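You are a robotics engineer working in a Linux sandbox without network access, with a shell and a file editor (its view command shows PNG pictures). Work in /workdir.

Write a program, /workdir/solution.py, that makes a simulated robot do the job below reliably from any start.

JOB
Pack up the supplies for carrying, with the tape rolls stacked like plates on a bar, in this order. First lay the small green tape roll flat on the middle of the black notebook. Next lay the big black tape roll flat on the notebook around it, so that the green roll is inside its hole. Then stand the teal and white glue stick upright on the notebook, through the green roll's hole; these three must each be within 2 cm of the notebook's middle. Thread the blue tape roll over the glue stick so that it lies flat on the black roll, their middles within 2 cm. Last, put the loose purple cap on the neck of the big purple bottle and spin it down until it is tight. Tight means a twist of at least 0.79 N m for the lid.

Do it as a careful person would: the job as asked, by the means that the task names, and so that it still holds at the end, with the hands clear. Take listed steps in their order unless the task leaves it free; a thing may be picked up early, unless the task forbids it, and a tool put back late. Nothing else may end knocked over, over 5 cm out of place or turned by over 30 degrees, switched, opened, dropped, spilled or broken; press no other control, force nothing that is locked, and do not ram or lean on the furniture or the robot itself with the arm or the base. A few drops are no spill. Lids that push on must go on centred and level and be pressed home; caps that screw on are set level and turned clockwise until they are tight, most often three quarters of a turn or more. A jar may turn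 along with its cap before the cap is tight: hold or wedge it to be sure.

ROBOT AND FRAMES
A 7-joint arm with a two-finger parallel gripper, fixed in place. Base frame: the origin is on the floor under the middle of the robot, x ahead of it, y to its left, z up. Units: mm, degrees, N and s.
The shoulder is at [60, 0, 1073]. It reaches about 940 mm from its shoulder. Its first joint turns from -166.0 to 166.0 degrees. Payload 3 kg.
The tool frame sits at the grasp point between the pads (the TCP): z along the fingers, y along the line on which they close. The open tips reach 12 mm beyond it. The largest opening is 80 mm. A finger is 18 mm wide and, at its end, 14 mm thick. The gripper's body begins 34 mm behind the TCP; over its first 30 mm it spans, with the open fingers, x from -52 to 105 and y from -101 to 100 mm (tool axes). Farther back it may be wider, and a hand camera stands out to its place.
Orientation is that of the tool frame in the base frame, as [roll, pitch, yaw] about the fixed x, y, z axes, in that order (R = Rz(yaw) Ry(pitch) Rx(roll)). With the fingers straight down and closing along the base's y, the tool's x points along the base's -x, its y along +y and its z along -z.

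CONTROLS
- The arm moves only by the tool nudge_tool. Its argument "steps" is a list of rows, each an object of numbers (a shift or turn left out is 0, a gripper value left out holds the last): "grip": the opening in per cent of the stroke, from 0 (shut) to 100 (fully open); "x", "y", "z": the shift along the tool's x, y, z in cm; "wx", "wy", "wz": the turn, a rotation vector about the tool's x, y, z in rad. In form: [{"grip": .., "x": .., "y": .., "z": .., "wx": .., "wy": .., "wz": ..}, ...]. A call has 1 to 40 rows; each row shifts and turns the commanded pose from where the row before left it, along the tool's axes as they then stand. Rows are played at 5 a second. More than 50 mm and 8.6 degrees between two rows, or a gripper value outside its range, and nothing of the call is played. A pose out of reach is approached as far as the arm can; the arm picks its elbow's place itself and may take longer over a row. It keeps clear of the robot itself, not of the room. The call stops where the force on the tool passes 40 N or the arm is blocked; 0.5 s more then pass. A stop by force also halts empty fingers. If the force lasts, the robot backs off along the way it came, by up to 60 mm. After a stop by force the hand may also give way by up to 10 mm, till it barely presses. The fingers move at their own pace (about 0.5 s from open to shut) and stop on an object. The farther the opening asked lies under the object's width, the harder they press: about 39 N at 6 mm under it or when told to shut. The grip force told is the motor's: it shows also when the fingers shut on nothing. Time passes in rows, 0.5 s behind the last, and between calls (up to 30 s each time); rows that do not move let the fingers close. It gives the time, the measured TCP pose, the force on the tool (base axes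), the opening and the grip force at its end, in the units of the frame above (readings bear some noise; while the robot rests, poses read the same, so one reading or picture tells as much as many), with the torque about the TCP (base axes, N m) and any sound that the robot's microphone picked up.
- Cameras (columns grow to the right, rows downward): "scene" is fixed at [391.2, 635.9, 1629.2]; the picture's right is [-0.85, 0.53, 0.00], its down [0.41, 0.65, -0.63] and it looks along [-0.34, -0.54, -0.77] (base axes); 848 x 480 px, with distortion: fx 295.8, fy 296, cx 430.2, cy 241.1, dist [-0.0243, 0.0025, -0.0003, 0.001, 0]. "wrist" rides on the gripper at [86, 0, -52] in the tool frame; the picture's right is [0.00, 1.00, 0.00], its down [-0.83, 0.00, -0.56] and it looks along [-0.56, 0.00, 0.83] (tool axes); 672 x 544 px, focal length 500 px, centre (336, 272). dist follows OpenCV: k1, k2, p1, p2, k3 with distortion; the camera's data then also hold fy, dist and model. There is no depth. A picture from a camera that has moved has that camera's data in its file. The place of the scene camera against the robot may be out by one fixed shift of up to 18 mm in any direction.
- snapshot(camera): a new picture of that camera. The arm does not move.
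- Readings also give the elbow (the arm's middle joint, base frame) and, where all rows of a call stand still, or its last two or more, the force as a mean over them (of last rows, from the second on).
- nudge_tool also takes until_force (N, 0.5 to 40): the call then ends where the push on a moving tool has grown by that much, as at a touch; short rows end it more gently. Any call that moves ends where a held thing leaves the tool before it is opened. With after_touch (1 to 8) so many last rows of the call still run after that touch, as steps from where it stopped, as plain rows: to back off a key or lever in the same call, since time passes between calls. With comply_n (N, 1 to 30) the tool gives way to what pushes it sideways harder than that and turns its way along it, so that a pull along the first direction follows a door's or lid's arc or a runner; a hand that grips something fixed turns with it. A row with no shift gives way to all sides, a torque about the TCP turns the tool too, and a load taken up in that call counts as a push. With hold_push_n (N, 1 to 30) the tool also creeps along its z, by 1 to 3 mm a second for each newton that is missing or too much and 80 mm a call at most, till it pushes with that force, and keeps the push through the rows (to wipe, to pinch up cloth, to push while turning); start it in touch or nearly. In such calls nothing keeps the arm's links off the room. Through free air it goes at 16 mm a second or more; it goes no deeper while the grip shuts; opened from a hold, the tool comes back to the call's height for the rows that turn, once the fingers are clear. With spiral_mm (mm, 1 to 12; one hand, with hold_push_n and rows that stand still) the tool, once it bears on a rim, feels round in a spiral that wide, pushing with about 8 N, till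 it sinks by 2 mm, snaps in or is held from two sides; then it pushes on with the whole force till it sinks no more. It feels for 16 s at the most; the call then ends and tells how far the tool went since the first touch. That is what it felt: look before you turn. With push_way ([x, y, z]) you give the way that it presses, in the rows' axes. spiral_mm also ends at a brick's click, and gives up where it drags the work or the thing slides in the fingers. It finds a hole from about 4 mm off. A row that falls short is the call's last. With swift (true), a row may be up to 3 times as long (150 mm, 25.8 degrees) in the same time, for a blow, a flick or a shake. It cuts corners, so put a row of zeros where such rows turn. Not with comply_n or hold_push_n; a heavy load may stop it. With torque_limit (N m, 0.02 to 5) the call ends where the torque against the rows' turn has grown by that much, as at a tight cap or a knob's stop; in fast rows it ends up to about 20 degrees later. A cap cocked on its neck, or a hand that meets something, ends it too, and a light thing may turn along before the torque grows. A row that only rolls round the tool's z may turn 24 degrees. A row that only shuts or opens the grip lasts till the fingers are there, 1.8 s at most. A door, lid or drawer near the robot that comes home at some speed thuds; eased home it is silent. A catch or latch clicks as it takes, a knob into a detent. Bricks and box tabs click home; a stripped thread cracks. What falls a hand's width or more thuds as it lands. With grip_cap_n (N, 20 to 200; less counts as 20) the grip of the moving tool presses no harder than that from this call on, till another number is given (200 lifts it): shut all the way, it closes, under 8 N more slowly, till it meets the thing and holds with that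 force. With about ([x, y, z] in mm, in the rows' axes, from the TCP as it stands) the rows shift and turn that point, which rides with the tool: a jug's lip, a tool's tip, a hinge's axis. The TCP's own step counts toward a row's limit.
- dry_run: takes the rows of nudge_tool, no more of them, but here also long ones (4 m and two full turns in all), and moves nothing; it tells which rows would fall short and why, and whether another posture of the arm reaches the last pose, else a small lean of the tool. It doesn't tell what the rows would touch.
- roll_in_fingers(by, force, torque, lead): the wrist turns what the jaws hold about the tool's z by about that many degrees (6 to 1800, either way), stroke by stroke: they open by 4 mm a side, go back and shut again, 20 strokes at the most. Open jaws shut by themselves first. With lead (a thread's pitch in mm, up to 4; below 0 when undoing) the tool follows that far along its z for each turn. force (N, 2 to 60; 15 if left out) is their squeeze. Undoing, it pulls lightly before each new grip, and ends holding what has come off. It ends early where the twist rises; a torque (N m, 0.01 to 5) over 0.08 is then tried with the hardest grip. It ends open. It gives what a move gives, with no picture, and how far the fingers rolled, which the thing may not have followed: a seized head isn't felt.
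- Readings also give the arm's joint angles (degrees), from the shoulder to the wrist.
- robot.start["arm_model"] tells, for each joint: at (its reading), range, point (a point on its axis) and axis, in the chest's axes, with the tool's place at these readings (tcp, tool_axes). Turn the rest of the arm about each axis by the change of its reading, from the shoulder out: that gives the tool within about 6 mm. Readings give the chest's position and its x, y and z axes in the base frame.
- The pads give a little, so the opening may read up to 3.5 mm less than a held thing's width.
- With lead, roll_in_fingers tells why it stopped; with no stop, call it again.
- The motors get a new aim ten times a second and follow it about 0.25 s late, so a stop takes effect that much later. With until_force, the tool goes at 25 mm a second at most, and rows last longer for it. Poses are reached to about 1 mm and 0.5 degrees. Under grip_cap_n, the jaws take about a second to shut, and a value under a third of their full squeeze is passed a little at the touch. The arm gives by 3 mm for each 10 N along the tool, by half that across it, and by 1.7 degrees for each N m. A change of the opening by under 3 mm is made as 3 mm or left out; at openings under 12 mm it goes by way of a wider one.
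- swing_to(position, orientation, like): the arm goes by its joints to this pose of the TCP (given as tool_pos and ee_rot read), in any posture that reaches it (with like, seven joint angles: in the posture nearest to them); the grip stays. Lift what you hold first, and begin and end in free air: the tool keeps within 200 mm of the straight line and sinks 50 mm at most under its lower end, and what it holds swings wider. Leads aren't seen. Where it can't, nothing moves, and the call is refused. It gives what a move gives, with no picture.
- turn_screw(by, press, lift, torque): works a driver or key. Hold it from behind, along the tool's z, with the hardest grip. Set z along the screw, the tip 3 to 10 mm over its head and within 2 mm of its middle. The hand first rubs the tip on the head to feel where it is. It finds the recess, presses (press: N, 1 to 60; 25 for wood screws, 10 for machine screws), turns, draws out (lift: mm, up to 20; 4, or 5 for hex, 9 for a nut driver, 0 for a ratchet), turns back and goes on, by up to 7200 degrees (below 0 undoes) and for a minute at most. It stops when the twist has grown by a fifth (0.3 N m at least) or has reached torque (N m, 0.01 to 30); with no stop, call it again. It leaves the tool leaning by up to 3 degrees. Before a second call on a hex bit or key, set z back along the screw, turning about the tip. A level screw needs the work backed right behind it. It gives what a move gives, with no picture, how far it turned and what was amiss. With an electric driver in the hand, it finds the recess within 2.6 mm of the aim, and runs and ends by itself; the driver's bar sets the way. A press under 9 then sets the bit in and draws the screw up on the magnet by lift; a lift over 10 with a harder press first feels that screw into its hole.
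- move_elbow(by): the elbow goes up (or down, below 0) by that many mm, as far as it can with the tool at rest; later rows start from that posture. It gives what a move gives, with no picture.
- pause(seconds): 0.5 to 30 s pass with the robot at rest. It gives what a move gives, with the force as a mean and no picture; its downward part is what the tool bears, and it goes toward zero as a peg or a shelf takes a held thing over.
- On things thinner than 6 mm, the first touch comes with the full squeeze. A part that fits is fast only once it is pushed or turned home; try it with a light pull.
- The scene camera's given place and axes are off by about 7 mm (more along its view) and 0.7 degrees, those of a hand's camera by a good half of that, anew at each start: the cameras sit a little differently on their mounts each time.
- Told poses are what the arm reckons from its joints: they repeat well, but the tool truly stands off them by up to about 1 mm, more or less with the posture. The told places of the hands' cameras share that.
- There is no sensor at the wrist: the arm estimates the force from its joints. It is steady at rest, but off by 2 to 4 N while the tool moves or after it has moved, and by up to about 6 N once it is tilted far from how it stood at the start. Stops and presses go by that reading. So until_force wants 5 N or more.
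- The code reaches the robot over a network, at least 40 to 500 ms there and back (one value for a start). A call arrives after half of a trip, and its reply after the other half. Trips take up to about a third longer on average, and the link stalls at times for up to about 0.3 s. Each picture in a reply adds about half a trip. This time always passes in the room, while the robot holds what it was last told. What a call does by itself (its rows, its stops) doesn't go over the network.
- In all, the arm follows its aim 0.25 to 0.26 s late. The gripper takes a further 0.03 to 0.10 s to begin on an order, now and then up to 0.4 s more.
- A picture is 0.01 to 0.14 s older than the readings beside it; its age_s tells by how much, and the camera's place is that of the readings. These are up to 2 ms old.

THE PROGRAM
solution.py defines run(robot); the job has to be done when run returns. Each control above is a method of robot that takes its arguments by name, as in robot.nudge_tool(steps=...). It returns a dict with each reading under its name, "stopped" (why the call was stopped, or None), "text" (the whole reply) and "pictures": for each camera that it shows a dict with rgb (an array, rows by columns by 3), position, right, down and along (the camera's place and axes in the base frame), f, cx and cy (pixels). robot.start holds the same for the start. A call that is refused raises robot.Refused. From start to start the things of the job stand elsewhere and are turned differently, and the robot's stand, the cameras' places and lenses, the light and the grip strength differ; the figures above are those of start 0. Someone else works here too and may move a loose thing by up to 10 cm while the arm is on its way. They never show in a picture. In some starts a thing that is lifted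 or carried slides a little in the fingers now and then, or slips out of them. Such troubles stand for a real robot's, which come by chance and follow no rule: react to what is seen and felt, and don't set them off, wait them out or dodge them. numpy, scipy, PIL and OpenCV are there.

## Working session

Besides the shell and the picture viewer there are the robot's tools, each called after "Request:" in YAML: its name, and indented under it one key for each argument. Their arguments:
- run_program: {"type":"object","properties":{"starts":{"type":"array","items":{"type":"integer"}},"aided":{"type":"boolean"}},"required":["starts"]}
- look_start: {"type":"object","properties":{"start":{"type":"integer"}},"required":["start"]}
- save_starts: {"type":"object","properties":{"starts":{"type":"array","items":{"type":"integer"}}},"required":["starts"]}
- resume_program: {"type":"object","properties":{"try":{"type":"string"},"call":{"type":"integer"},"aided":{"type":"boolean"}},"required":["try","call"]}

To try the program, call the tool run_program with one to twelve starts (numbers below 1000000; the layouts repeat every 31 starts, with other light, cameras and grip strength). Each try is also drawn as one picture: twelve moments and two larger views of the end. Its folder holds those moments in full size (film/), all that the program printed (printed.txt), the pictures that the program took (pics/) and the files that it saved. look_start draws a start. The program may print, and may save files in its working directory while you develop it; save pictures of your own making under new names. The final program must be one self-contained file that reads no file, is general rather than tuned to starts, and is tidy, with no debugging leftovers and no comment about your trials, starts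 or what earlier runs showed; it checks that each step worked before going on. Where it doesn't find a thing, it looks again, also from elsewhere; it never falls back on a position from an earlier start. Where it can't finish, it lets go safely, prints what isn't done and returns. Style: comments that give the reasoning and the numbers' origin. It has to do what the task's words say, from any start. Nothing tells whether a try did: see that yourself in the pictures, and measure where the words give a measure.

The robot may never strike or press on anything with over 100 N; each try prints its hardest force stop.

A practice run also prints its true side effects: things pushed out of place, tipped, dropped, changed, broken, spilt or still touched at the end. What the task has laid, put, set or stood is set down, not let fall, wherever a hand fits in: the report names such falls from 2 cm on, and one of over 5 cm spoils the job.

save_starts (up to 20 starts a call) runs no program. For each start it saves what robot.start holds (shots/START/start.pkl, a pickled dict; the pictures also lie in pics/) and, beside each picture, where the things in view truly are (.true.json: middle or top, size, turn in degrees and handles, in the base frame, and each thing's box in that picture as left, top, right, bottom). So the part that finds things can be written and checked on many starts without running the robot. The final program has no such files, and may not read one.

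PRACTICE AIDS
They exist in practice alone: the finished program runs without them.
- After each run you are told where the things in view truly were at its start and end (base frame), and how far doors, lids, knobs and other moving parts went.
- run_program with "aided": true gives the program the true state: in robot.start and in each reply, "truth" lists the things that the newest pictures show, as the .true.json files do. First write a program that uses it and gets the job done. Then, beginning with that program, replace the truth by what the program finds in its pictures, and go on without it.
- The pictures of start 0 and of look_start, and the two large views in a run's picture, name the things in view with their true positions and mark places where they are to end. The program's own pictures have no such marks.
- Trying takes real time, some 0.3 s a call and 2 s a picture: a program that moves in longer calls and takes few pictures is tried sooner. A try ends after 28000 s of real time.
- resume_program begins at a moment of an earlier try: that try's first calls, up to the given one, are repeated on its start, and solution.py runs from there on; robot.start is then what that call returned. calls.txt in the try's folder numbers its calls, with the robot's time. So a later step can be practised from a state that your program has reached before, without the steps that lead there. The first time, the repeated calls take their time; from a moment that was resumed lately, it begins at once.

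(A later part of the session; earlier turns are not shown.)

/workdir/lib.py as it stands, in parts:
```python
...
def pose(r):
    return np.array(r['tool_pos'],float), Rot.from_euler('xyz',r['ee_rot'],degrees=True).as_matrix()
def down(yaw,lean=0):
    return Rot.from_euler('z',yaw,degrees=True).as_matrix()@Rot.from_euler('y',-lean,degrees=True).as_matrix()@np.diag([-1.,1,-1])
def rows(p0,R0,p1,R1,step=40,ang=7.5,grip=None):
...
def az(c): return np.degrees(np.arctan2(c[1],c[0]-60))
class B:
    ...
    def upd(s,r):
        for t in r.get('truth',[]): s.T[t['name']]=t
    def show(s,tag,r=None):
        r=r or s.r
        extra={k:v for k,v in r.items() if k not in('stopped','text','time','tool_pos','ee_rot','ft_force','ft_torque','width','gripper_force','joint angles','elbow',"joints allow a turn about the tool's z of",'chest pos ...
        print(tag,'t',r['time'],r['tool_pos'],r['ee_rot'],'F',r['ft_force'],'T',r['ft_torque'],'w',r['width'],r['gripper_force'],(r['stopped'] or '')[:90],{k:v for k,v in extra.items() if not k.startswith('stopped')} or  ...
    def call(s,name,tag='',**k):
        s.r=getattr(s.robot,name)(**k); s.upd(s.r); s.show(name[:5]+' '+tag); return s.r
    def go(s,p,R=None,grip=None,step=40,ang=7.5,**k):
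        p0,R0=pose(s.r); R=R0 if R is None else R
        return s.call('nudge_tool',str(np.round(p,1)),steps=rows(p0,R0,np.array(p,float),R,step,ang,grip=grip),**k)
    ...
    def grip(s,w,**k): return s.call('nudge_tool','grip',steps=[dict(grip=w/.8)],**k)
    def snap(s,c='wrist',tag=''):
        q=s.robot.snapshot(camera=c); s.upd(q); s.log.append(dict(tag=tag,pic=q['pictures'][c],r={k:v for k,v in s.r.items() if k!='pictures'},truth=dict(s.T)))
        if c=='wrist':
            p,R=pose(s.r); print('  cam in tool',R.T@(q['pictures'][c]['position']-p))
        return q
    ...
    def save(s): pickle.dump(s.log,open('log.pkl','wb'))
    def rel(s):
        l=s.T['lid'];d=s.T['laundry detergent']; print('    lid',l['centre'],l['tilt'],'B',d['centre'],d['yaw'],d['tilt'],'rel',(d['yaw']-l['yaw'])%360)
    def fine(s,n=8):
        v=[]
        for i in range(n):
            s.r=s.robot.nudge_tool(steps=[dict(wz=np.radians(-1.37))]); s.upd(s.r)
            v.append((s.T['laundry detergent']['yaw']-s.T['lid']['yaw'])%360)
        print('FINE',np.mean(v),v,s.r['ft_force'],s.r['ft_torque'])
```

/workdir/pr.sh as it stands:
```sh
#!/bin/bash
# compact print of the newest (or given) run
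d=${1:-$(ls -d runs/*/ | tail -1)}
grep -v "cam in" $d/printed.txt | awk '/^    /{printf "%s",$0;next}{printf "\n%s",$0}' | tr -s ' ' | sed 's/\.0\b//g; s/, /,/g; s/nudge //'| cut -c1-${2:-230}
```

Request:
resume_program:
  try: "runs/008_start6"
  call: 15
  aided: true

```text
start 6: the program ran to its end; ended at 55 s after 14 calls; force stops 0; side effects: laundry detergent/cap is still touched; picture: runs/011_start6/film.png
truly, at the start (base frame, mm): insulating tape middle [260.0, 397.0, 919.0], turned -143.0 degrees; notebook middle [509.0, 368.0, 916.0], turned 45.0 degrees; duct tape middle [808.0, 97.0, 934.0], turned 58.0 degrees; glue stick middle [473.0, 185.0, 958.0], turned 127.0 degrees; masking tape middle [605.0, 133.0, 922.0], turned -135.0 degrees; laundry detergent middle [363.0, 499.0, 1051.0], turned -150.0 degrees; lid middle [177.0, 573.0, 930.0], turned 45.0 degrees
truly, at the end (base frame, mm): insulating tape middle [260.0, 397.0, 919.0], turned -143.0 degrees; notebook middle [509.0, 368.0, 916.0], turned 45.0 degrees; duct tape middle [808.0, 97.0, 934.0], turned 58.0 degrees; glue stick middle [473.0, 185.0, 958.0], turned 127.0 degrees; masking tape middle [605.0, 133.0, 922.0], turned -135.0 degrees; laundry detergent middle [363.0, 499.0, 1051.0], turned -159.0 degrees; lid middle [363.0, 499.0, 1177.0], turned -179.0 degrees; tape measure middle [481.0, 608.0, 943.0], turned 115.0 degrees; pencil middle [622.0, 453.0, 914.0], turned 127.0 degrees; marker pen middle [665.0, 509.0, 919.0], turned 142.0 degrees
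nudge  t 38.8 [362.7, 498.7, 1172.2] [179.9, -0.4, -11.3] F [1.1, -1.2, 0.8] T [0.17, 0.18, 0.18] w 56.5 33.3  
    lid [363.0, 499.0, 1177.0] 0 B [363.0, 499.0, 1051.0] -150.0 0 rel 323.0
nudge  t 42.0 [362.8, 498.6, 1172.1] [-179.7, -0.6, -11.3] F [-0.5, -1.7, 29.9] T [-0.14, 0.13, 0.18] w 56.3 32.6  {'mean force': [-0.14, -1.66, 26.5]}
nudge  t 43.0 [362.8, 498.6, 1172.0] [-179.6, -0.6, -11.3] F [-0.6, -2.0, 31.9] T [-0.16, 0.13, 0.18] w 56.3 32.6  
nudge  t 44.5 [361.0, 499.4, 1170.0] [-179.4, 0.2, -87.4] F [-0.6, 0.4, 30.9] T [-0.19, 0.18, 0.64] w 56.7 33.4  
    lid [361.0, 499.0, 1177.0] 0 B [361.0, 499.0, 1051.0] -168.0 0 rel 20.0
nudge  t 45.7 [361.0, 499.4, 1170.0] [-179.5, 0.1, -87.5] F [-0.9, 0.5, 14.0] T [0.05, 0.02, 0.56] w 56.5 32.8  
nudge  t 46.9 [361.1, 499.4, 1170.1] [-179.5, 0.0, -87.7] F [-0.8, 0.5, 6.5] T [0.11, -0.04, 0.45] w 56.5 33.2  
FINE 20.0 [20.0, 20.0, 20.0, 20.0, 20.0, 20.0, 20.0, 20.0] [1.3, 1.0, 6.5] [-0.13, -0.17, -0.26]
```

```bash
cd /workdir; cat > solution.py <<'E'
import sys; sys.path.insert(0,'/workdir')
from lib import *
def run(robot):
    b=B(robot); N='laundry detergent'
    b.call('nudge_tool',steps=[{}]*12,hold_push_n=30)
    b.call('nudge_tool',steps=[dict(z=.15)]); 
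    for i in range(6):
        b.call('nudge_tool',steps=[dict(wz=np.radians(2),z=.003)]*4); b.rel()
    b.call('nudge_tool',steps=[dict(z=-.5)]*2);b.call('nudge_tool',steps=[dict(z=-.2)]*2)
    b.fine()
    try:
        b.call('turn_screw',by=25,press=55,lift=0,torque=1.2); print(b.r['text']); b.rel()
    except robot.Refused as e: print('refused',e)
    b.fine()
E
```

```text
(no output)
```

Request:
resume_program:
  try: "runs/008_start6"
  call: 15
  aided: true

```text
start 6: the program ran to its end; ended at 91 s after 27 calls; force stops 1, the hardest at 42 N; side effects: laundry detergent/cap is still touched; picture: runs/012_start6/film.png
truly, at the start (base frame, mm): insulating tape middle [260.0, 397.0, 919.0], turned -143.0 degrees; notebook middle [509.0, 368.0, 916.0], turned 45.0 degrees; duct tape middle [808.0, 97.0, 934.0], turned 58.0 degrees; glue stick middle [473.0, 185.0, 958.0], turned 127.0 degrees; masking tape middle [605.0, 133.0, 922.0], turned -135.0 degrees; laundry detergent middle [363.0, 499.0, 1051.0], turned -150.0 degrees; lid middle [177.0, 573.0, 930.0], turned 45.0 degrees
truly, at the end (base frame, mm): insulating tape middle [260.0, 397.0, 919.0], turned -143.0 degrees; notebook middle [509.0, 368.0, 916.0], turned 45.0 degrees; duct tape middle [808.0, 97.0, 934.0], turned 58.0 degrees; glue stick middle [473.0, 185.0, 958.0], turned 127.0 degrees; masking tape middle [605.0, 133.0, 922.0], turned -135.0 degrees; laundry detergent middle [361.0, 492.0, 1051.0], turned -167.0 degrees; lid middle [361.0, 492.0, 1177.0], turned 173.0 degrees; tape measure middle [481.0, 608.0, 943.0], turned 115.0 degrees; pencil middle [622.0, 453.0, 914.0], turned 127.0 degrees; marker pen middle [665.0, 509.0, 919.0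], turned 142.0 degrees
3] F [-1.0, -1.8, 32.2] T [-0.21, 0.08, 0.06] w 56.3 33.0  
nudge  t 43.4 [362.8, 499.0, 1171.6] [-179.4, -0.1, -49.0] F [1.4, -1.9, 31.3] T [-0.19, 0.07, 0.1] w 56.3 32.8  
    lid [363.0, 499.0, 1177.0] 0 B [363.0, 499.0, 1051.0] -150.0 0 rel 1.0
nudge  t 45.0 [362.9, 499.0, 1171.5] [-179.4, -0.1, -56.9] F [2.8, -1.2, 30.5] T [-0.32, 0.17, 0.31] w 56.3 32.9  
    lid [363.0, 499.0, 1177.0] 0 B [363.0, 499.0, 1051.0] -150.0 0 rel 9.0
nudge  t 46.6 [363.0, 499.1, 1171.5] [-179.4, -0.1, -64.2] F [2.7, -1.7, 30.5] T [-0.26, 0.07, 0.74] w 56.3 33.1  
    lid [363.0, 499.0, 1177.0] 0 B [363.0, 499.0, 1051.0] -150.0 0 rel 16.0
nudge  t 48.2 [362.5, 499.1, 1171.4] [-179.4, 0.0, -72.1] F [1.6, 0.4, 30.5] T [-0.27, 0.08, 0.67] w 56.3 32.9  
    lid [362.0, 499.0, 1177.0] 0 B [362.0, 499.0, 1051.0] -156.0 0 rel 18.0
nudge  t 49.9 [362.3, 498.9, 1171.4] [-179.4, 0.1, -80.0] F [-0.6, -0.5, 31.6] T [-0.37, -0.11, 0.67] w 56.3 32.8  
    lid [362.0, 499.0, 1177.0] 0 B [362.0, 499.0, 1051.0] -163.0 0 rel 19.0
nudge  t 51.5 [361.9, 499.4, 1171.3] [-179.4, 0.2, -88.1] F [0.6, -1.9, 29.9] T [-0.19, 0.1, 0.57] w 56.3 32.8  
    lid [362.0, 499.0, 1177.0] 0 B [362.0, 499.0, 1051.0] -170.0 0 rel 20.0
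nudge  t 52.7 [361.9, 499.3, 1171.4] [-179.5, 0.2, -88.4] F [1.2, 0.6, 12.4] T [0.04, -0.08, 0.37] w 56.3 33.3  
nudge  t 53.9 [362.0, 499.2, 1171.4] [-179.4, 0.0, -88.6] F [0.8, 0.6, 5.6] T [0.06, -0.21, 0.29] w 56.3 33.2  
FINE 19.125 [19.0, 20.0, 19.0, 19.0, 19.0, 19.0, 19.0, 19.0] [0.6, 1.2, 7.0] [-0.04, -0.2, -0.25]
turn_  t 83.1 [360.4, 492.1, 1171.9] [-173.8, 3.1, -95.4] F [0.3, -1.5, 0.8] T [-0.13, 0.1, 0.13] w 58.0 32.8 the force on the tool passed its limit at 42 N (the readings are from after the stop); the {'stops so far': '1, the hardest at 42 N', 'turned': 3.0}
time: 83.1
tool_pos: [360.4, 492.1, 1171.9]
ee_rot: [-173.8, 3.1, -95.4]
ft_force: [0.3, -1.5, 0.8]
ft_torque: [-0.13, 0.1, 0.13]
width: 58.0
gripper_force: 32.8
joint angles: [48.4, -0.9, 11.4, 106.1, -4.4, 69.5, -23.3]
elbow: [98.2, 67.0, 1390.3]
chest position: [-0.1, -0.0, 1073.0]
chest axes: [[1.0, 0.0, 0.0], [0.0, 1.0, 0.0001], [0.0, -0.0001, 1.0]]
stops so far: 1, the hardest at 42 N
stopped: the force on the tool passed its limit at 42 N (the readings are from after the stop); the commanded pose is now the measured one
turned: 3.0
    lid [361.0, 492.0, 1177.0] 0 B [361.0, 491.0, 1052.0] -178.0 0 rel 19.0
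FINE 19.375 [19.0, 19.0, 19.0, 19.0, 20.0, 20.0, 19.0, 20.0] [-1.9, 0.4, -1.7] [0.29, 0.54, 0.0]
```

```bash
cd /workdir; cat >> lib.py <<'E'
    def tq(s,tag='',n=4):
        v=[];f=[]
        for i in range(n):
            s.r=s.robot.nudge_tool(steps=[{}]); s.upd(s.r); v.append(s.r['ft_torque'][2]); f.append(s.r['ft_force'][2])
        d=s.T['laundry detergent']
        print(tag,'yaw',s.r['ee_rot'][2],'tq',v,'Fz %.1f'%np.mean(f),'B',d['yaw'],d['handles'][0][:2],'rel',(d['yaw']-s.T['lid']['yaw'])%360)
E
cat > solution.py <<'E'
import sys; sys.path.insert(0,'/workdir')
from lib import *
def run(robot):
    b=B(robot); N='laundry detergent'
    b.call('nudge_tool',steps=[{}]*12,hold_push_n=30)
    b.call('nudge_tool',steps=[dict(z=.1)]*3); 
    b.tq()
    for i in range(16):
        b.r=robot.nudge_tool(steps=[dict(wz=np.radians(2),z=.002)]); t=b.r['ft_torque'][2]; b.tq(str(t),3)
    robot.pause(seconds=10); b.tq('late')
    b.r=robot.nudge_tool(steps=[dict(wz=np.radians(2),z=.002)]); b.tq()
    for i in range(8):
        b.r=robot.nudge_tool(steps=[dict(wz=np.radians(-2))]); t=b.r['ft_torque'][2]; b.tq(str(t),1)
E
```

```text
(no output)
```

Request:
resume_program:
  try: "runs/008_start6"
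  call: 15
  aided: true

```text
start 6: the program ran to its end; ended at 147 s after 96 calls; force stops 0; side effects: laundry detergent/cap is still touched; picture: runs/013_start6/film.png
truly, at the start (base frame, mm): insulating tape middle [260.0, 397.0, 919.0], turned -143.0 degrees; notebook middle [509.0, 368.0, 916.0], turned 45.0 degrees; duct tape middle [808.0, 97.0, 934.0], turned 58.0 degrees; glue stick middle [473.0, 185.0, 958.0], turned 127.0 degrees; masking tape middle [605.0, 133.0, 922.0], turned -135.0 degrees; laundry detergent middle [363.0, 499.0, 1051.0], turned -150.0 degrees; lid middle [177.0, 573.0, 930.0], turned 45.0 degrees
truly, at the end (base frame, mm): insulating tape middle [260.0, 397.0, 919.0], turned -143.0 degrees; notebook middle [509.0, 368.0, 916.0], turned 45.0 degrees; duct tape middle [808.0, 97.0, 934.0], turned 58.0 degrees; glue stick middle [473.0, 185.0, 958.0], turned 127.0 degrees; masking tape middle [605.0, 133.0, 922.0], turned -135.0 degrees; laundry detergent middle [362.0, 499.0, 1051.0], turned -146.0 degrees; lid middle [362.0, 499.0, 1177.0], turned -163.0 degrees; tape measure middle [481.0, 608.0, 943.0], turned 115.0 degrees; pencil middle [622.0, 453.0, 914.0], turned 127.0 degrees; marker pen middle [665.0, 509.0, 919.0], turned 142.0 degrees
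nudge  t 40.8 [362.8, 498.9, 1171.8] [-179.5, -0.2, -41.3] F [-1.0, -1.7, 28.8] T [-0.15, 0.02, 0.06] w 56.3 32.7  {'mean force': [-0.75, -1.14, 26.42]}
nudge  t 42.2 [362.8, 498.9, 1171.8] [-179.4, -0.2, -41.3] F [-1.3, -2.1, 34.8] T [-0.2, 0.09, 0.03] w 56.3 33.0  
 yaw -41.3 tq [0.07, 0.05, 0.07, 0.06] Fz 33.9 B -150.0 [305.0, 465.0] rel 353.0
0.09 yaw -43.3 tq [0.1, 0.05, 0.02] Fz 34.0 B -150.0 [305.0, 465.0] rel 355.0
0.12 yaw -45.3 tq [0.13, 0.14, 0.11] Fz 33.0 B -150.0 [305.0, 465.0] rel 358.0
0.08 yaw -47.3 tq [0.03, 0.11, 0.04] Fz 33.3 B -150.0 [305.0, 465.0] rel 0.0
0.11 yaw -49.2 tq [0.13, 0.13, 0.07] Fz 33.0 B -150.0 [305.0, 465.0] rel 2.0
0.1 yaw -51.3 tq [0.07, 0.07, 0.08] Fz 32.2 B -150.0 [305.0, 465.0] rel 4.0
0.18 yaw -53.2 tq [0.16, 0.13, 0.15] Fz 30.4 B -150.0 [305.0, 465.0] rel 6.0
0.2 yaw -55.1 tq [0.23, 0.19, 0.16] Fz 32.7 B -150.0 [305.0, 465.0] rel 8.0
0.32 yaw -56.9 tq [0.3, 0.32, 0.32] Fz 29.7 B -150.0 [305.0, 465.0] rel 9.0
0.4 yaw -58.8 tq [0.32, 0.38, 0.31] Fz 29.4 B -150.0 [305.0, 465.0] rel 11.0
0.47 yaw -60.6 tq [0.47, 0.44, 0.39] Fz 31.2 B -150.0 [305.0, 466.0] rel 13.0
0.56 yaw -62.4 tq [0.57, 0.53, 0.52] Fz 29.4 B -150.0 [305.0, 466.0] rel 14.0
0.68 yaw -64.4 tq [0.58, 0.56, 0.51] Fz 31.0 B -151.0 [305.0, 466.0] rel 15.0
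0.57 yaw -66.2 tq [0.56, 0.53, 0.5] Fz 30.9 B -151.0 [304.0, 466.0] rel 17.0
0.66 yaw -68.4 tq [0.59, 0.53, 0.56] Fz 29.7 B -153.0 [303.0, 467.0] rel 17.0
0.54 yaw -70.4 tq [0.47, 0.48, 0.57] Fz 29.0 B -154.0 [302.0, 469.0] rel 18.0
0.5 yaw -72.4 tq [0.51, 0.56, 0.56] Fz 27.7 B -156.0 [301.0, 471.0] rel 18.0
late yaw -72.5 tq [0.55, 0.55, 0.54, 0.55] Fz 27.3 B -157.0 [301.0, 472.0] rel 17.0
 yaw -74.3 tq [0.6, 0.65, 0.6, 0.58] Fz 25.9 B -158.0 [300.0, 474.0] rel 18.0
-0.38 yaw -73.9 tq [-0.32] Fz 25.9 B -158.0 [300.0, 474.0] rel 18.0
-0.53 yaw -72.4 tq [-0.52] Fz 28.1 B -157.0 [300.0, 473.0] rel 18.0
-0.57 yaw -70.4 tq [-0.51] Fz 27.3 B -156.0 [301.0, 471.0] rel 17.0
-0.48 yaw -68.5 tq [-0.5] Fz 27.3 B -154.0 [302.0, 469.0] rel 17.0
-0.46 yaw -66.2 tq [-0.43] Fz 27.0 B -152.0 [303.0, 467.0] rel 17.0
-0.41 yaw -64.2 tq [-0.36] Fz 26.9 B -150.0 [304.0, 465.0] rel 17.0
-0.42 yaw -62.5 tq [-0.44] Fz 27.9 B -148.0 [305.0, 463.0] rel 17.0
-0.4 yaw -60.0 tq [-0.37] Fz 25.3 B -146.0 [307.0, 461.0] rel 17.0
```

```bash
cd /workdir; ./pr.sh | head -12
```

```text
t 40.8 [362.8,498.9,1171.8] [-179.5,-0.2,-41.3] F [-1,-1.7,28.8] T [-0.15,0.02,0.06] w 56.3 32.7 {'mean force': [-0.75,-1.14,26.42]}
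t 42.2 [362.8,498.9,1171.8] [-179.4,-0.2,-41.3] F [-1.3,-2.1,34.8] T [-0.2,0.09,0.03] w 56.3 33 
 yaw -41.3 tq [0.07,0.05,0.07,0.06] Fz 33.9 B -150 [305,465] rel 353
0.09 yaw -43.3 tq [0.1,0.05,0.02] Fz 34 B -150 [305,465] rel 355
0.12 yaw -45.3 tq [0.13,0.14,0.11] Fz 33 B -150 [305,465] rel 358
0.08 yaw -47.3 tq [0.03,0.11,0.04] Fz 33.3 B -150 [305,465] rel 0
0.11 yaw -49.2 tq [0.13,0.13,0.07] Fz 33 B -150 [305,465] rel 2
0.1 yaw -51.3 tq [0.07,0.07,0.08] Fz 32.2 B -150 [305,465] rel 4
0.18 yaw -53.2 tq [0.16,0.13,0.15] Fz 30.4 B -150 [305,465] rel 6
0.2 yaw -55.1 tq [0.23,0.19,0.16] Fz 32.7 B -150 [305,465] rel 8
0.32 yaw -56.9 tq [0.3,0.32,0.32] Fz 29.7 B -150 [305,465] rel 9
```

```bash
cd /workdir; cat >> lib.py <<'E'
    def push(s,F):
        for i in range(5):
            s.r=s.robot.nudge_tool(steps=[{}]*3); f=s.r['mean force'][2]
            if abs(f-F)<.8 or s.r['stopped']: break
            d=(F-f)/3.4/10*.9
            s.r=s.robot.nudge_tool(steps=[dict(z=d/2)]*2)
        s.upd(s.r); s.show('push')
E
cat > solution.py <<'E'
import sys; sys.path.insert(0,'/workdir')
from lib import *
def run(robot):
    b=B(robot); N='laundry detergent'
    b.call('nudge_tool',steps=[dict(wz=np.radians(-15))]*2); b.rel()
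    b.call('nudge_tool',steps=[{}]*12,hold_push_n=30)
    b.push(37)
    b.call('nudge_tool',steps=[dict(wz=np.radians(25.7),z=.03)]*3,swift=True); b.rel()
    for k in range(4):
        b.push(0); b.call('nudge_tool',steps=[dict(wz=np.radians(-10))]*2); b.rel()
        b.push(37)
        b.call('nudge_tool',steps=[dict(wz=np.radians(20))],swift=True); b.rel()
    b.push(0)
    b.fine()
E
```

```text
(no output)
```

Request:
resume_program:
  try: "runs/008_start6"
  call: 15
  aided: true

```text
start 6: the program ran to its end; ended at 195 s after 118 calls; force stops 1, the hardest at 40 N; side effects: laundry detergent/cap is still touched; picture: runs/014_start6/film.png
truly, at the start (base frame, mm): insulating tape middle [260.0, 397.0, 919.0], turned -143.0 degrees; notebook middle [509.0, 368.0, 916.0], turned 45.0 degrees; duct tape middle [808.0, 97.0, 934.0], turned 58.0 degrees; glue stick middle [473.0, 185.0, 958.0], turned 127.0 degrees; masking tape middle [605.0, 133.0, 922.0], turned -135.0 degrees; laundry detergent middle [363.0, 499.0, 1051.0], turned -150.0 degrees; lid middle [177.0, 573.0, 930.0], turned 45.0 degrees
truly, at the end (base frame, mm): insulating tape middle [260.0, 397.0, 919.0], turned -143.0 degrees; notebook middle [509.0, 368.0, 916.0], turned 45.0 degrees; duct tape middle [808.0, 97.0, 934.0], turned 58.0 degrees; glue stick middle [473.0, 185.0, 958.0], turned 127.0 degrees; masking tape middle [605.0, 133.0, 922.0], turned -135.0 degrees; laundry detergent middle [362.0, 500.0, 1051.0], turned -151.0 degrees; lid middle [362.0, 500.0, 1177.0], turned -173.0 degrees; tape measure middle [481.0, 608.0, 943.0], turned 115.0 degrees; pencil middle [622.0, 453.0, 914.0], turned 127.0 degrees; marker pen middle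 [665.0, 509.0, 919.0], turned 142.0 degrees
2.6] T [0.07, -0.02, 0.11] w 56.7 32.9  {'stops so far': '1, the hardest at 40 N'}
nudge  t 99.7 [361.8, 500.8, 1167.0] [-179.4, 0.3, -65.5] F [0.1, 0.5, 2.2] T [-0.08, -0.02, -0.34] w 56.7 33.2  {'stops so far': '1, the hardest at 40 N'}
    lid [362.0, 500.0, 1177.0] 0 B [362.0, 500.0, 1051.0] -143.0 0 rel 22.0
push t 112.9 [361.8, 500.8, 1166.5] [-178.7, 0.6, -64.9] F [-0.7, -3.7, 34.2] T [-0.13, 0.09, 0.07] w 56.7 33.1  {'stops so far': '1, the hardest at 40 N'}
nudge  t 113.9 [361.5, 501.2, 1163.4] [-179.1, 0.9, -83.7] F [-1.6, 0.8, 30.4] T [-0.15, 0.06, 0.61] w 56.9 32.9  {'stops so far': '1, the hardest at 40 N'}
    lid [361.0, 501.0, 1177.0] 0 B [361.0, 501.0, 1051.0] -160.0 0 rel 22.0
push t 127.0 [361.8, 500.7, 1163.3] [-179.1, 0.3, -84.9] F [-1.6, 1.1, 4.0] T [-0.13, -0.28, 0.18] w 56.9 32.8  {'stops so far': '1, the hardest at 40 N'}
nudge  t 128.2 [362.4, 499.9, 1163.4] [-179.2, 0.1, -65.4] F [-1.2, 0.2, 3.0] T [-0.14, -0.03, -0.04] w 56.9 33.2  {'stops so far': '1, the hardest at 40 N'}
    lid [362.0, 500.0, 1177.0] 0 B [362.0, 500.0, 1051.0] -141.0 0 rel 22.0
push t 142.1 [362.2, 500.2, 1163.0] [-178.7, 0.7, -65.1] F [-1.6, -2.1, 34.2] T [-0.21, 0.09, 0.08] w 56.9 32.6  {'stops so far': '1, the hardest at 40 N'}
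nudge  t 143.2 [361.9, 501.4, 1162.9] [-178.9, 0.8, -84.0] F [0.7, -1.4, 36.1] T [-0.38, 0.09, 0.44] w 56.9 32.9  {'stops so far': '1, the hardest at 40 N'}
    lid [362.0, 501.0, 1177.0] 0 B [362.0, 501.0, 1051.0] -160.0 0 rel 22.0
push t 157.0 [362.2, 500.6, 1163.1] [-179.2, 0.5, -84.9] F [-0.4, 2.6, 1.8] T [0.0, -0.2, 0.1] w 56.9 33.3  {'stops so far': '1, the hardest at 40 N'}
nudge  t 159.0 [362.1, 500.6, 1163.1] [-179.3, 0.0, -64.9] F [-0.2, -0.9, -0.9] T [0.17, -0.2, 0.1] w 56.9 33.2  {'stops so far': '1, the hardest at 40 N'}
    lid [362.0, 501.0, 1177.0] 0 B [362.0, 501.0, 1052.0] -140.0 0 rel 23.0
push t 172.1 [361.9, 500.8, 1162.9] [-179.1, 0.5, -64.7] F [0.3, -0.3, 35.2] T [-0.24, 0.26, 0.2] w 56.9 33.8  {'stops so far': '1, the hardest at 40 N'}
nudge  t 173.1 [361.8, 500.9, 1162.8] [-179.1, 0.6, -84.0] F [-0.7, -3.5, 35.8] T [-0.26, 0.12, 0.52] w 56.9 32.6  {'stops so far': '1, the hardest at 40 N'}
    lid [361.0, 501.0, 1177.0] 0 B [361.0, 501.0, 1051.0] -160.0 0 rel 22.0
push t 186.3 [361.9, 500.6, 1162.9] [-179.4, 0.5, -84.5] F [0.1, 1.2, 2.2] T [0.2, -0.2, 0.24] w 56.9 33.1  {'stops so far': '1, the hardest at 40 N'}
FINE 22.0 [22.0, 22.0, 22.0, 22.0, 22.0, 22.0, 22.0, 22.0] [-1.1, 1.8, 4.5] [0.05, -0.1, -0.31]
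```

```bash
cd /workdir; ./pr.sh | head -8; cat > solution.py <<'E'
import sys; sys.path.insert(0,'/workdir')
from lib import *
def run(robot):
    b=B(robot); N='laundry detergent'
    b.call('nudge_tool',steps=[{}]*12,hold_push_n=20)
    b.call('nudge_tool',steps=[dict(wz=np.radians(8))]*4); b.rel()
    for dl,ds in [(0,0),(6,0),(-6,0),(0,4),(0,-4),(0,9),(0,-9)]:
        b.push(0)
        p,R=pose(b.r); y=np.radians(b.T[N]['yaw']); d=dl*np.array([np.cos(y),np.sin(y),0])+ds*np.array([-np.sin(y),np.cos(y),0])
        b.r=robot.nudge_tool(steps=rows(p,R,p+d,R))
        b.push(20); out=[]
        for sg in (1,1,-1,-1):
            b.r=robot.nudge_tool(steps=[dict(wz=np.radians(3*sg))]*3,hold_push_n=20); b.upd(b.r); out.append(b.r['ft_torque'][2])
        print('OFFSET',dl,ds,out,b.r['ft_force']); b.rel()
        b.push(0); p,R=pose(b.r); b.r=robot.nudge_tool(steps=rows(p,R,p-d,R))
E
```

```text
t 38.8 [362.7,498.7,1172.2] [179.9,-0.4,-11.3] F [1.1,-1.2,0.8] T [0.17,0.18,0.18] w 56.5 33.3 lid [363,499,1177] 0 B [363,499,1051] -150 0 rel 323
t 42 [362.8,498.6,1172.1] [-179.7,-0.6,-11.3] F [-0.5,-1.7,29.9] T [-0.14,0.13,0.18] w 56.3 32.6 {'mean force': [-0.14,-1.66,26.5]}
push t 53.9 [362.8,498.7,1171.7] [-179.5,-0.6,-11.3] F [-0.3,-1.8,37] T [-0.18,0.2,0.19] w 56.3 32.6 {'mean force': [-0.39,-1.98,37.04]}
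t 55.6 [362.6,500,1169.4] [-179.4,0.3,-85] F [2.2,-2,3.2] T [0.06,-0.11,0.04] w 56.5 32.9 stopped in row 3: the force on the tool passed its limit at 40 N (the readings are from af {'stops so far': '1,the hardest at 40 N'} lid [36
push t 69.5 [362.6,499.9,1169.4] [-179.4,0.2,-85] F [-0.9,-2,-1.7] T [0.06,-0.1,0] w 56.5 32.8 {'stops so far': '1,the hardest at 40 N'}
t 70.7 [362.4,500.3,1169.4] [-179.4,0.2,-65.2] F [-0.3,0,-1.7] T [-0.06,-0.12,0.08] w 56.5 33.1 {'stops so far': '1,the hardest at 40 N'} lid [362,500,1177] 0 B [362,500,1051] -144 0 rel 22
push t 83.9 [362.4,500.3,1169.3] [-178.9,0.6,-64.6] F [-1.3,-4.8,34.6] T [-0.39,0.23,0.45] w 56.5 33.1 {'stops so far': '1,the hardest at 40 N'}
```

Request:
resume_program:
  try: "runs/008_start6"
  call: 15
  aided: true

```text
start 6: the program ran to its end; ended at 326 s after 215 calls; force stops 0; side effects: laundry detergent/cap is still touched; picture: runs/015_start6/film.png
truly, at the start (base frame, mm): insulating tape middle [260.0, 397.0, 919.0], turned -143.0 degrees; notebook middle [509.0, 368.0, 916.0], turned 45.0 degrees; duct tape middle [808.0, 97.0, 934.0], turned 58.0 degrees; glue stick middle [473.0, 185.0, 958.0], turned 127.0 degrees; masking tape middle [605.0, 133.0, 922.0], turned -135.0 degrees; laundry detergent middle [363.0, 499.0, 1051.0], turned -150.0 degrees; lid middle [177.0, 573.0, 930.0], turned 45.0 degrees
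truly, at the end (base frame, mm): insulating tape middle [260.0, 397.0, 919.0], turned -143.0 degrees; notebook middle [509.0, 368.0, 916.0], turned 45.0 degrees; duct tape middle [808.0, 97.0, 934.0], turned 58.0 degrees; glue stick middle [473.0, 185.0, 958.0], turned 127.0 degrees; masking tape middle [605.0, 133.0, 922.0], turned -135.0 degrees; laundry detergent middle [363.0, 500.0, 1052.0], turned -160.0 degrees; lid middle [363.0, 500.0, 1177.0], turned -176.0 degrees; tape measure middle [481.0, 608.0, 943.0], turned 115.0 degrees; pencil middle [622.0, 453.0, 914.0], turned 127.0 degrees; marker pen middle [665.0, 509.0, 919.0], turned 142.0 degrees
70.9] [-179.7, -0.2, -73.4] F [-0.8, -1.5, 0.2] T [0.33, -0.06, 0.14] w 56.3 32.8  {'mean force': [-0.87, -1.26, 0.42]}
push t 143.3 [367.4, 501.0, 1170.6] [-179.7, 0.0, -73.3] F [-4.1, -3.2, 17.8] T [-0.07, 0.18, 0.14] w 56.3 32.5  
OFFSET -6 0 [0.71, 0.5, -0.28, -0.34] [-0.6, -0.6, 20.3]
    lid [368.0, 501.0, 1177.0] 0 B [368.0, 501.0, 1051.0] -161.0 0 rel 16.0
push t 163.0 [368.5, 501.6, 1170.6] [-179.9, -0.2, -73.4] F [-0.8, -1.1, 5.1] T [0.18, 0.03, 0.02] w 56.3 32.4  
push t 175.9 [364.1, 499.6, 1171.0] [-179.6, -0.4, -73.3] F [3.4, 0.9, 1.0] T [0.09, -0.03, 0.05] w 56.3 32.8  {'mean force': [3.89, 1.38, 0.53]}
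push t 190.2 [363.1, 495.4, 1170.3] [-179.9, -0.2, -73.2] F [-0.5, 2.4, 17.9] T [-0.22, 0.48, 0.11] w 56.3 32.5  
OFFSET 0 4 [0.48, 0.45, -0.21, -0.35] [-1.5, 2.5, 19.5]
    lid [364.0, 495.0, 1177.0] 0 B [364.0, 495.0, 1051.0] -161.0 0 rel 16.0
push t 209.0 [364.4, 495.2, 1170.3] [-179.8, -0.3, -73.7] F [-1.5, -0.3, 1.1] T [0.15, -0.24, -0.17] w 56.3 32.4  
push t 211.4 [363.4, 497.7, 1170.5] [-179.8, -0.7, -73.4] F [2.1, -2.8, 0.3] T [0.06, -0.17, 0.04] w 56.3 32.7  {'mean force': [2.13, -2.91, 0.32]}
push t 225.6 [361.8, 501.0, 1170.7] [-179.8, -0.4, -73.3] F [2.4, -4.2, 18.7] T [-0.24, 0.29, 0.05] w 56.3 32.3  
OFFSET 0 -4 [0.11, 0.36, -0.24, -0.51] [0.3, 1.2, 20.4]
    lid [360.0, 503.0, 1177.0] 0 B [360.0, 503.0, 1051.0] -161.0 0 rel 16.0
push t 245.1 [360.4, 503.0, 1169.9] [-179.8, -0.2, -73.6] F [-0.8, 0.3, 2.2] T [0.02, 0.05, -0.08] w 56.3 32.7  
push t 247.6 [361.8, 500.1, 1170.3] [-179.9, 0.2, -73.3] F [-1.8, 3.3, 0.1] T [0.15, 0.22, 0.0] w 56.3 32.1  {'mean force': [-1.97, 3.45, 0.31]}
push t 261.7 [365.0, 492.0, 1170.2] [-179.9, -0.2, -73.4] F [-0.3, 3.3, 19.6] T [-0.41, 0.47, -0.06] w 56.3 33.0  
OFFSET 0 9 [0.15, 0.45, -0.37, -0.3] [-1.8, -1.1, 19.8]
    lid [366.0, 491.0, 1177.0] 0 B [366.0, 491.0, 1051.0] -161.0 0 rel 17.0
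push t 281.3 [366.0, 490.9, 1169.3] [-180.0, -0.2, -73.7] F [1.3, 0.8, 2.9] T [0.0, -0.11, -0.01] w 56.3 32.8  
push t 291.7 [363.0, 498.8, 1170.0] [179.9, -0.6, -73.4] F [0.7, -2.0, 0.4] T [-0.22, 0.19, 0.2] w 56.3 32.7  {'mean force': [1.3, -1.66, 0.44]}
push t 305.8 [359.7, 506.9, 1170.5] [-179.4, 0.1, -73.4] F [1.3, -1.3, 19.5] T [-0.16, 0.16, 0.15] w 56.3 32.6  
OFFSET 0 -9 [0.19, 0.16, -0.05, 0.02] [2.8, -0.3, 17.1]
    lid [360.0, 508.0, 1178.0] 2 B [362.0, 504.0, 1053.0] -159.0 2 rel 17.0
push t 324.6 [359.8, 507.7, 1170.1] [-179.4, -0.1, -73.3] F [2.7, -0.6, 0.3] T [0.02, 0.02, 0.06] w 56.3 33.0
```

```bash
cd /workdir; ./pr.sh | grep OFFS
```

```text
OFFSET 0 0 [0.41,0.59,-0.42,-0.44] [-1.9,1.6,18.1] lid [362,499,1177] 0 B [362,499,1051] -161 0 rel 16
OFFSET 6 0 [0.43,0.58,-0.32,-0.49] [-1.7,0,19.9] lid [356,497,1177] 0 B [357,497,1051] -161 0 rel 16
OFFSET -6 0 [0.71,0.5,-0.28,-0.34] [-0.6,-0.6,20.3] lid [368,501,1177] 0 B [368,501,1051] -161 0 rel 16
OFFSET 0 4 [0.48,0.45,-0.21,-0.35] [-1.5,2.5,19.5] lid [364,495,1177] 0 B [364,495,1051] -161 0 rel 16
OFFSET 0 -4 [0.11,0.36,-0.24,-0.51] [0.3,1.2,20.4] lid [360,503,1177] 0 B [360,503,1051] -161 0 rel 16
OFFSET 0 9 [0.15,0.45,-0.37,-0.3] [-1.8,-1.1,19.8] lid [366,491,1177] 0 B [366,491,1051] -161 0 rel 17
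OFFSET 0 -9 [0.19,0.16,-0.05,0.02] [2.8,-0.3,17.1] lid [360,508,1178] 2 B [362,504,1053] -159 2 rel 17
```

```bash
cd /workdir; cat > solution.py <<'E'
import sys; sys.path.insert(0,'/workdir')
from lib import *
def run(robot):
    b=B(robot); N='laundry detergent'
    b.call('nudge_tool',steps=[dict(wz=np.radians(8))]*3); b.rel()
    b.grip(63)
    b.call('nudge_tool',steps=[dict(wz=np.radians(-20))]*2)
    b.call('nudge_tool',steps=[dict(z=.2)]*10,until_force=6); b.snap(tag='palm')
    for k in range(6):
        b.call('nudge_tool',steps=[{}]*8,hold_push_n=30); b.rel()
        w=np.radians(23.9)
        b.call('nudge_tool',steps=[dict(wz=w,grip=63/.8),dict(wz=w),dict(wz=w/4,grip=0)],swift=True); b.rel()
        y=b.T[N]['yaw']; back=(-150-y+180)%360-180
        b.call('nudge_tool',steps=[dict(z=-.45)]*2)
        b.call('nudge_tool',steps=[dict(wz=np.radians(-back/3))]*3); b.rel()
        b.grip(63)
        p,R=pose(b.r); b.go([363,499,p[2]],down(az([363,499])+60),ang=8.5)
    b.save()
E
```

```text
(no output)
```

Request:
resume_program:
  try: "runs/008_start6"
  call: 15
  aided: true

```text
start 6: the program ran to its end; ended at 107 s after 41 calls; force stops 0; side effects: laundry detergent/cap is still touched; picture: runs/016_start6/film.png
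truly, at the start (base frame, mm): insulating tape middle [260.0, 397.0, 919.0], turned -143.0 degrees; notebook middle [509.0, 368.0, 916.0], turned 45.0 degrees; duct tape middle [808.0, 97.0, 934.0], turned 58.0 degrees; glue stick middle [473.0, 185.0, 958.0], turned 127.0 degrees; masking tape middle [605.0, 133.0, 922.0], turned -135.0 degrees; laundry detergent middle [363.0, 499.0, 1051.0], turned -150.0 degrees; lid middle [177.0, 573.0, 930.0], turned 45.0 degrees
truly, at the end (base frame, mm): insulating tape middle [260.0, 397.0, 919.0], turned -143.0 degrees; notebook middle [509.0, 368.0, 916.0], turned 45.0 degrees; duct tape middle [808.0, 97.0, 934.0], turned 58.0 degrees; glue stick middle [473.0, 185.0, 958.0], turned 127.0 degrees; masking tape middle [605.0, 133.0, 922.0], turned -135.0 degrees; laundry detergent middle [362.0, 542.0, 1052.0], turned -139.0 degrees; lid middle [361.0, 543.0, 1177.0], turned -156.0 degrees; tape measure middle [481.0, 608.0, 943.0], turned 115.0 degrees; pencil middle [622.0, 453.0, 914.0], turned 127.0 degrees; marker pen middle [665.0, 509.0, 919.0], turned 142.0 degrees
dge  t 81.3 [363.7, 498.3, 1162.5] [-179.9, -0.4, -89.3] F [-0.1, 2.3, 15.5] T [0.01, 0.13, -0.14] w 46.0 31.5  
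    lid [363.0, 523.0, 1177.0] 0 B [363.0, 524.0, 1052.0] -151.0 0 rel 17.0
nudge grip t 82.9 [363.6, 498.4, 1162.7] [-179.9, -0.4, -89.3] F [-0.1, -0.7, 2.9] T [0.0, -0.04, 0.13] w 63.0 0.0  {'mean force': [-0.2, -0.63, 2.62]}
nudge [ 363.   499.  1162.7] t 84.6 [362.5, 499.2, 1162.4] [-179.8, -0.3, -61.1] F [-1.8, 3.6, 15.4] T [-0.17, 0.02, -0.22] w 63.0 0.1  
nudge  t 87.0 [362.0, 499.8, 1162.2] [-179.6, 0.1, -61.0] F [-2.8, 1.9, 31.3] T [-0.04, 0.2, -0.14] w 63.0 0.2  {'mean force': [-2.44, 2.62, 28.69]}
    lid [354.0, 521.0, 1177.0] 0 B [354.0, 521.0, 1052.0] -135.0 0 rel 17.0
nudge  t 89.0 [357.8, 500.1, 1162.5] [179.7, 0.0, -114.0] F [-11.3, -3.9, 30.9] T [0.23, 0.57, 0.1] w 29.2 33.1  
    lid [371.0, 530.0, 1177.0] 0 B [371.0, 531.0, 1052.0] -154.0 0 rel 17.0
nudge  t 90.2 [360.1, 497.5, 1162.8] [-179.9, -0.5, -114.2] F [-9.8, -10.4, 16.4] T [-0.28, 0.57, 0.21] w 21.6 10.2  
nudge  t 91.6 [361.8, 497.3, 1162.4] [-179.8, 0.1, -110.6] F [-2.6, -2.9, 12.8] T [-0.02, 0.16, 0.02] w 0.0 25.6  
    lid [377.0, 532.0, 1177.0] 0 B [377.0, 532.0, 1051.0] -150.0 0 rel 17.0
nudge grip t 93.4 [361.7, 497.3, 1162.5] [-179.9, 0.3, -110.7] F [-0.3, 0.9, 0.3] T [-0.16, 0.15, 0.15] w 63.0 0.0  {'mean force': [-0.36, 0.69, 0.65]}
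nudge [ 363.   499.  1162.5] t 95.4 [366.1, 500.3, 1162.6] [-179.9, -0.7, -61.3] F [3.6, 2.3, 13.7] T [0.11, -0.06, -0.13] w 63.4 1.6  
nudge  t 97.8 [366.2, 500.6, 1162.2] [-179.3, -0.3, -61.3] F [3.1, 1.5, 29.7] T [0.13, -0.02, -0.13] w 63.0 0.0  {'mean force': [4.04, 2.35, 28.04]}
    lid [366.0, 539.0, 1177.0] 0 B [366.0, 539.0, 1051.0] -137.0 0 rel 17.0
nudge  t 99.8 [361.5, 500.2, 1163.0] [-179.7, 1.0, -114.2] F [-8.4, -4.4, 28.0] T [0.4, -0.06, 0.14] w 0.0 23.9  
    lid [370.0, 539.0, 1177.0] 1 B [368.0, 540.0, 1052.0] -137.0 1 rel 17.0
nudge  t 101.0 [362.1, 499.2, 1163.4] [-179.7, 0.2, -114.3] F [-5.4, -2.5, 16.8] T [0.25, 0.03, 0.16] w 0.0 24.3  
nudge  t 102.4 [361.8, 499.9, 1164.3] [-179.7, 0.5, -127.5] F [-6.2, -4.1, 15.4] T [0.45, -0.1, 0.19] w 0.0 24.1  
    lid [374.0, 541.0, 1178.0] 2 B [370.0, 540.0, 1053.0] -137.0 2 rel 17.0
nudge grip t 104.8 [360.9, 499.5, 1165.4] [-179.7, 0.9, -127.1] F [-1.3, -2.1, 3.2] T [0.02, -0.01, 0.13] w 62.8 0.1  {'mean force': [-1.49, -2.11, 2.2]}
nudge [ 363.   499.  1165.4] t 107.2 [369.0, 499.2, 1163.3] [179.0, 0.0, -62.4] F [6.5, -0.9, 15.3] T [0.39, 0.18, -0.14] w 63.0 0.0
```

```bash
cd /workdir; ./pr.sh | grep lid | sed 's/{.*}//' | cut -c1-190
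```

```text
t 39 [361.7,499.2,1171.9] [179.9,-0.3,-65.2] F [-2.2,0.8,-0.1] T [0.02,-0.05,0.18] w 56.5 32.8 lid [362,499,1177] 0 B [362,499,1051] -156 0 rel 10
t 47 [362.3,499,1162.4] [-179.8,-0.4,-25.2] F [-1.9,-3.2,30.3] T [-0.27,0.13,0.15] w 63.4 0.1  lid [362,499,1177] 0 B [362,499,1051] -156 0 rel 10
t 48.9 [361.8,499.6,1162.4] [-179.9,0.1,-78.4] F [-2,0,27.6] T [-0.16,0.28,0.29] w 56.7 32.7 lid [360,508,1177] 0 B [360,508,1051] 178 0 rel 16
t 51.6 [361.9,499.5,1162.4] [-179.9,0,-47.5] F [-0.3,-1,10.8] T [0.09,0.14,-0.18] w 56.7 32.7 lid [356,505,1177] 0 B [356,505,1051] -151 0 rel 16
t 56.8 [362.4,498.3,1162] [-179.6,0.3,-60.5] F [-3.8,-4.9,30.2] T [0.11,0.36,0.11] w 62.8 0.1  lid [355,507,1177] 0 B [355,507,1051] -152 0 rel 17
t 58.7 [364.7,499.6,1162.3] [-179.8,0.8,-114.4] F [1.2,2.7,30.5] T [-0.12,0.22,0.05] w 56.1 33.1 lid [370,512,1177] 0 B [370,512,1051] 162 0 rel 17
t 61.4 [364.3,499.1,1162.4] [-179.8,0.5,-67.3] F [0.1,3.2,14.1] T [0.11,0.13,-0.22] w 56.1 33.4 lid [359,511,1177] 0 B [359,511,1051] -151 0 rel 17
t 66.7 [362.6,500.5,1162.5] [-179.7,-0.2,-60.8] F [2.6,5.1,30.5] T [0.01,0.27,-0.1] w 63 0.1  lid [356,512,1177] 0 B [356,512,1052] -149 0 rel 16
t 68.7 [361.4,499.3,1162.5] [-179.9,0.4,-113.6] F [-2.8,0.4,32] T [-0.16,0.39,0.46] w 53.5 33.3 lid [368,514,1177] 0 B [368,514,1051] 172 0 rel 17
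t 71.3 [362,500,1162.5] [-179.9,0.1,-76.5] F [1.1,4,14.2] T [0.25,0.22,-0.13] w 53.5 32.5 lid [358,516,1177] 0 B [358,516,1051] -151 0 rel 16
t 76.6 [363.4,498.9,1162.2] [-179.6,-0.3,-61.4] F [-0.1,3.3,29.5] T [-0.01,0.31,-0.1] w 63.4 0.1  lid [357,515,1177] 0 B [357,515,1051] -148 0 rel 17
t 78.5 [361.3,499.9,1162.5] [179.9,0.5,-114.5] F [-4.5,4.2,29.4] T [0.3,0.12,0.19] w 46.2 32.7 lid [371,523,1177] 0 B [371,524,1052] -176 0 rel 17
t 81.3 [363.7,498.3,1162.5] [-179.9,-0.4,-89.3] F [-0.1,2.3,15.5] T [0.01,0.13,-0.14] w 46 31.5 lid [363,523,1177] 0 B [363,524,1052] -151 0 rel 17
t 87 [362,499.8,1162.2] [-179.6,0.1,-61] F [-2.8,1.9,31.3] T [-0.04,0.2,-0.14] w 63 0.2  lid [354,521,1177] 0 B [354,521,1052] -135 0 rel 17
t 89 [357.8,500.1,1162.5] [179.7,0,-114] F [-11.3,-3.9,30.9] T [0.23,0.57,0.1] w 29.2 33.1 lid [371,530,1177] 0 B [371,531,1052] -154 0 rel 17
t 91.6 [361.8,497.3,1162.4] [-179.8,0.1,-110.6] F [-2.6,-2.9,12.8] T [-0.02,0.16,0.02] w 0 25.6 lid [377,532,1177] 0 B [377,532,1051] -150 0 rel 17
t 97.8 [366.2,500.6,1162.2] [-179.3,-0.3,-61.3] F [3.1,1.5,29.7] T [0.13,-0.02,-0.13] w 63 0  lid [366,539,1177] 0 B [366,539,1051] -137 0 rel 17
t 99.8 [361.5,500.2,1163] [-179.7,1,-114.2] F [-8.4,-4.4,28] T [0.4,-0.06,0.14] w 0 23.9 lid [370,539,1177] 1 B [368,540,1052] -137 1 rel 17
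t 102.4 [361.8,499.9,1164.3] [-179.7,0.5,-127.5] F [-6.2,-4.1,15.4] T [0.45,-0.1,0.19] w 0 24.1 lid [374,541,1178] 2 B [370,540,1053] -137 2 rel 17
```

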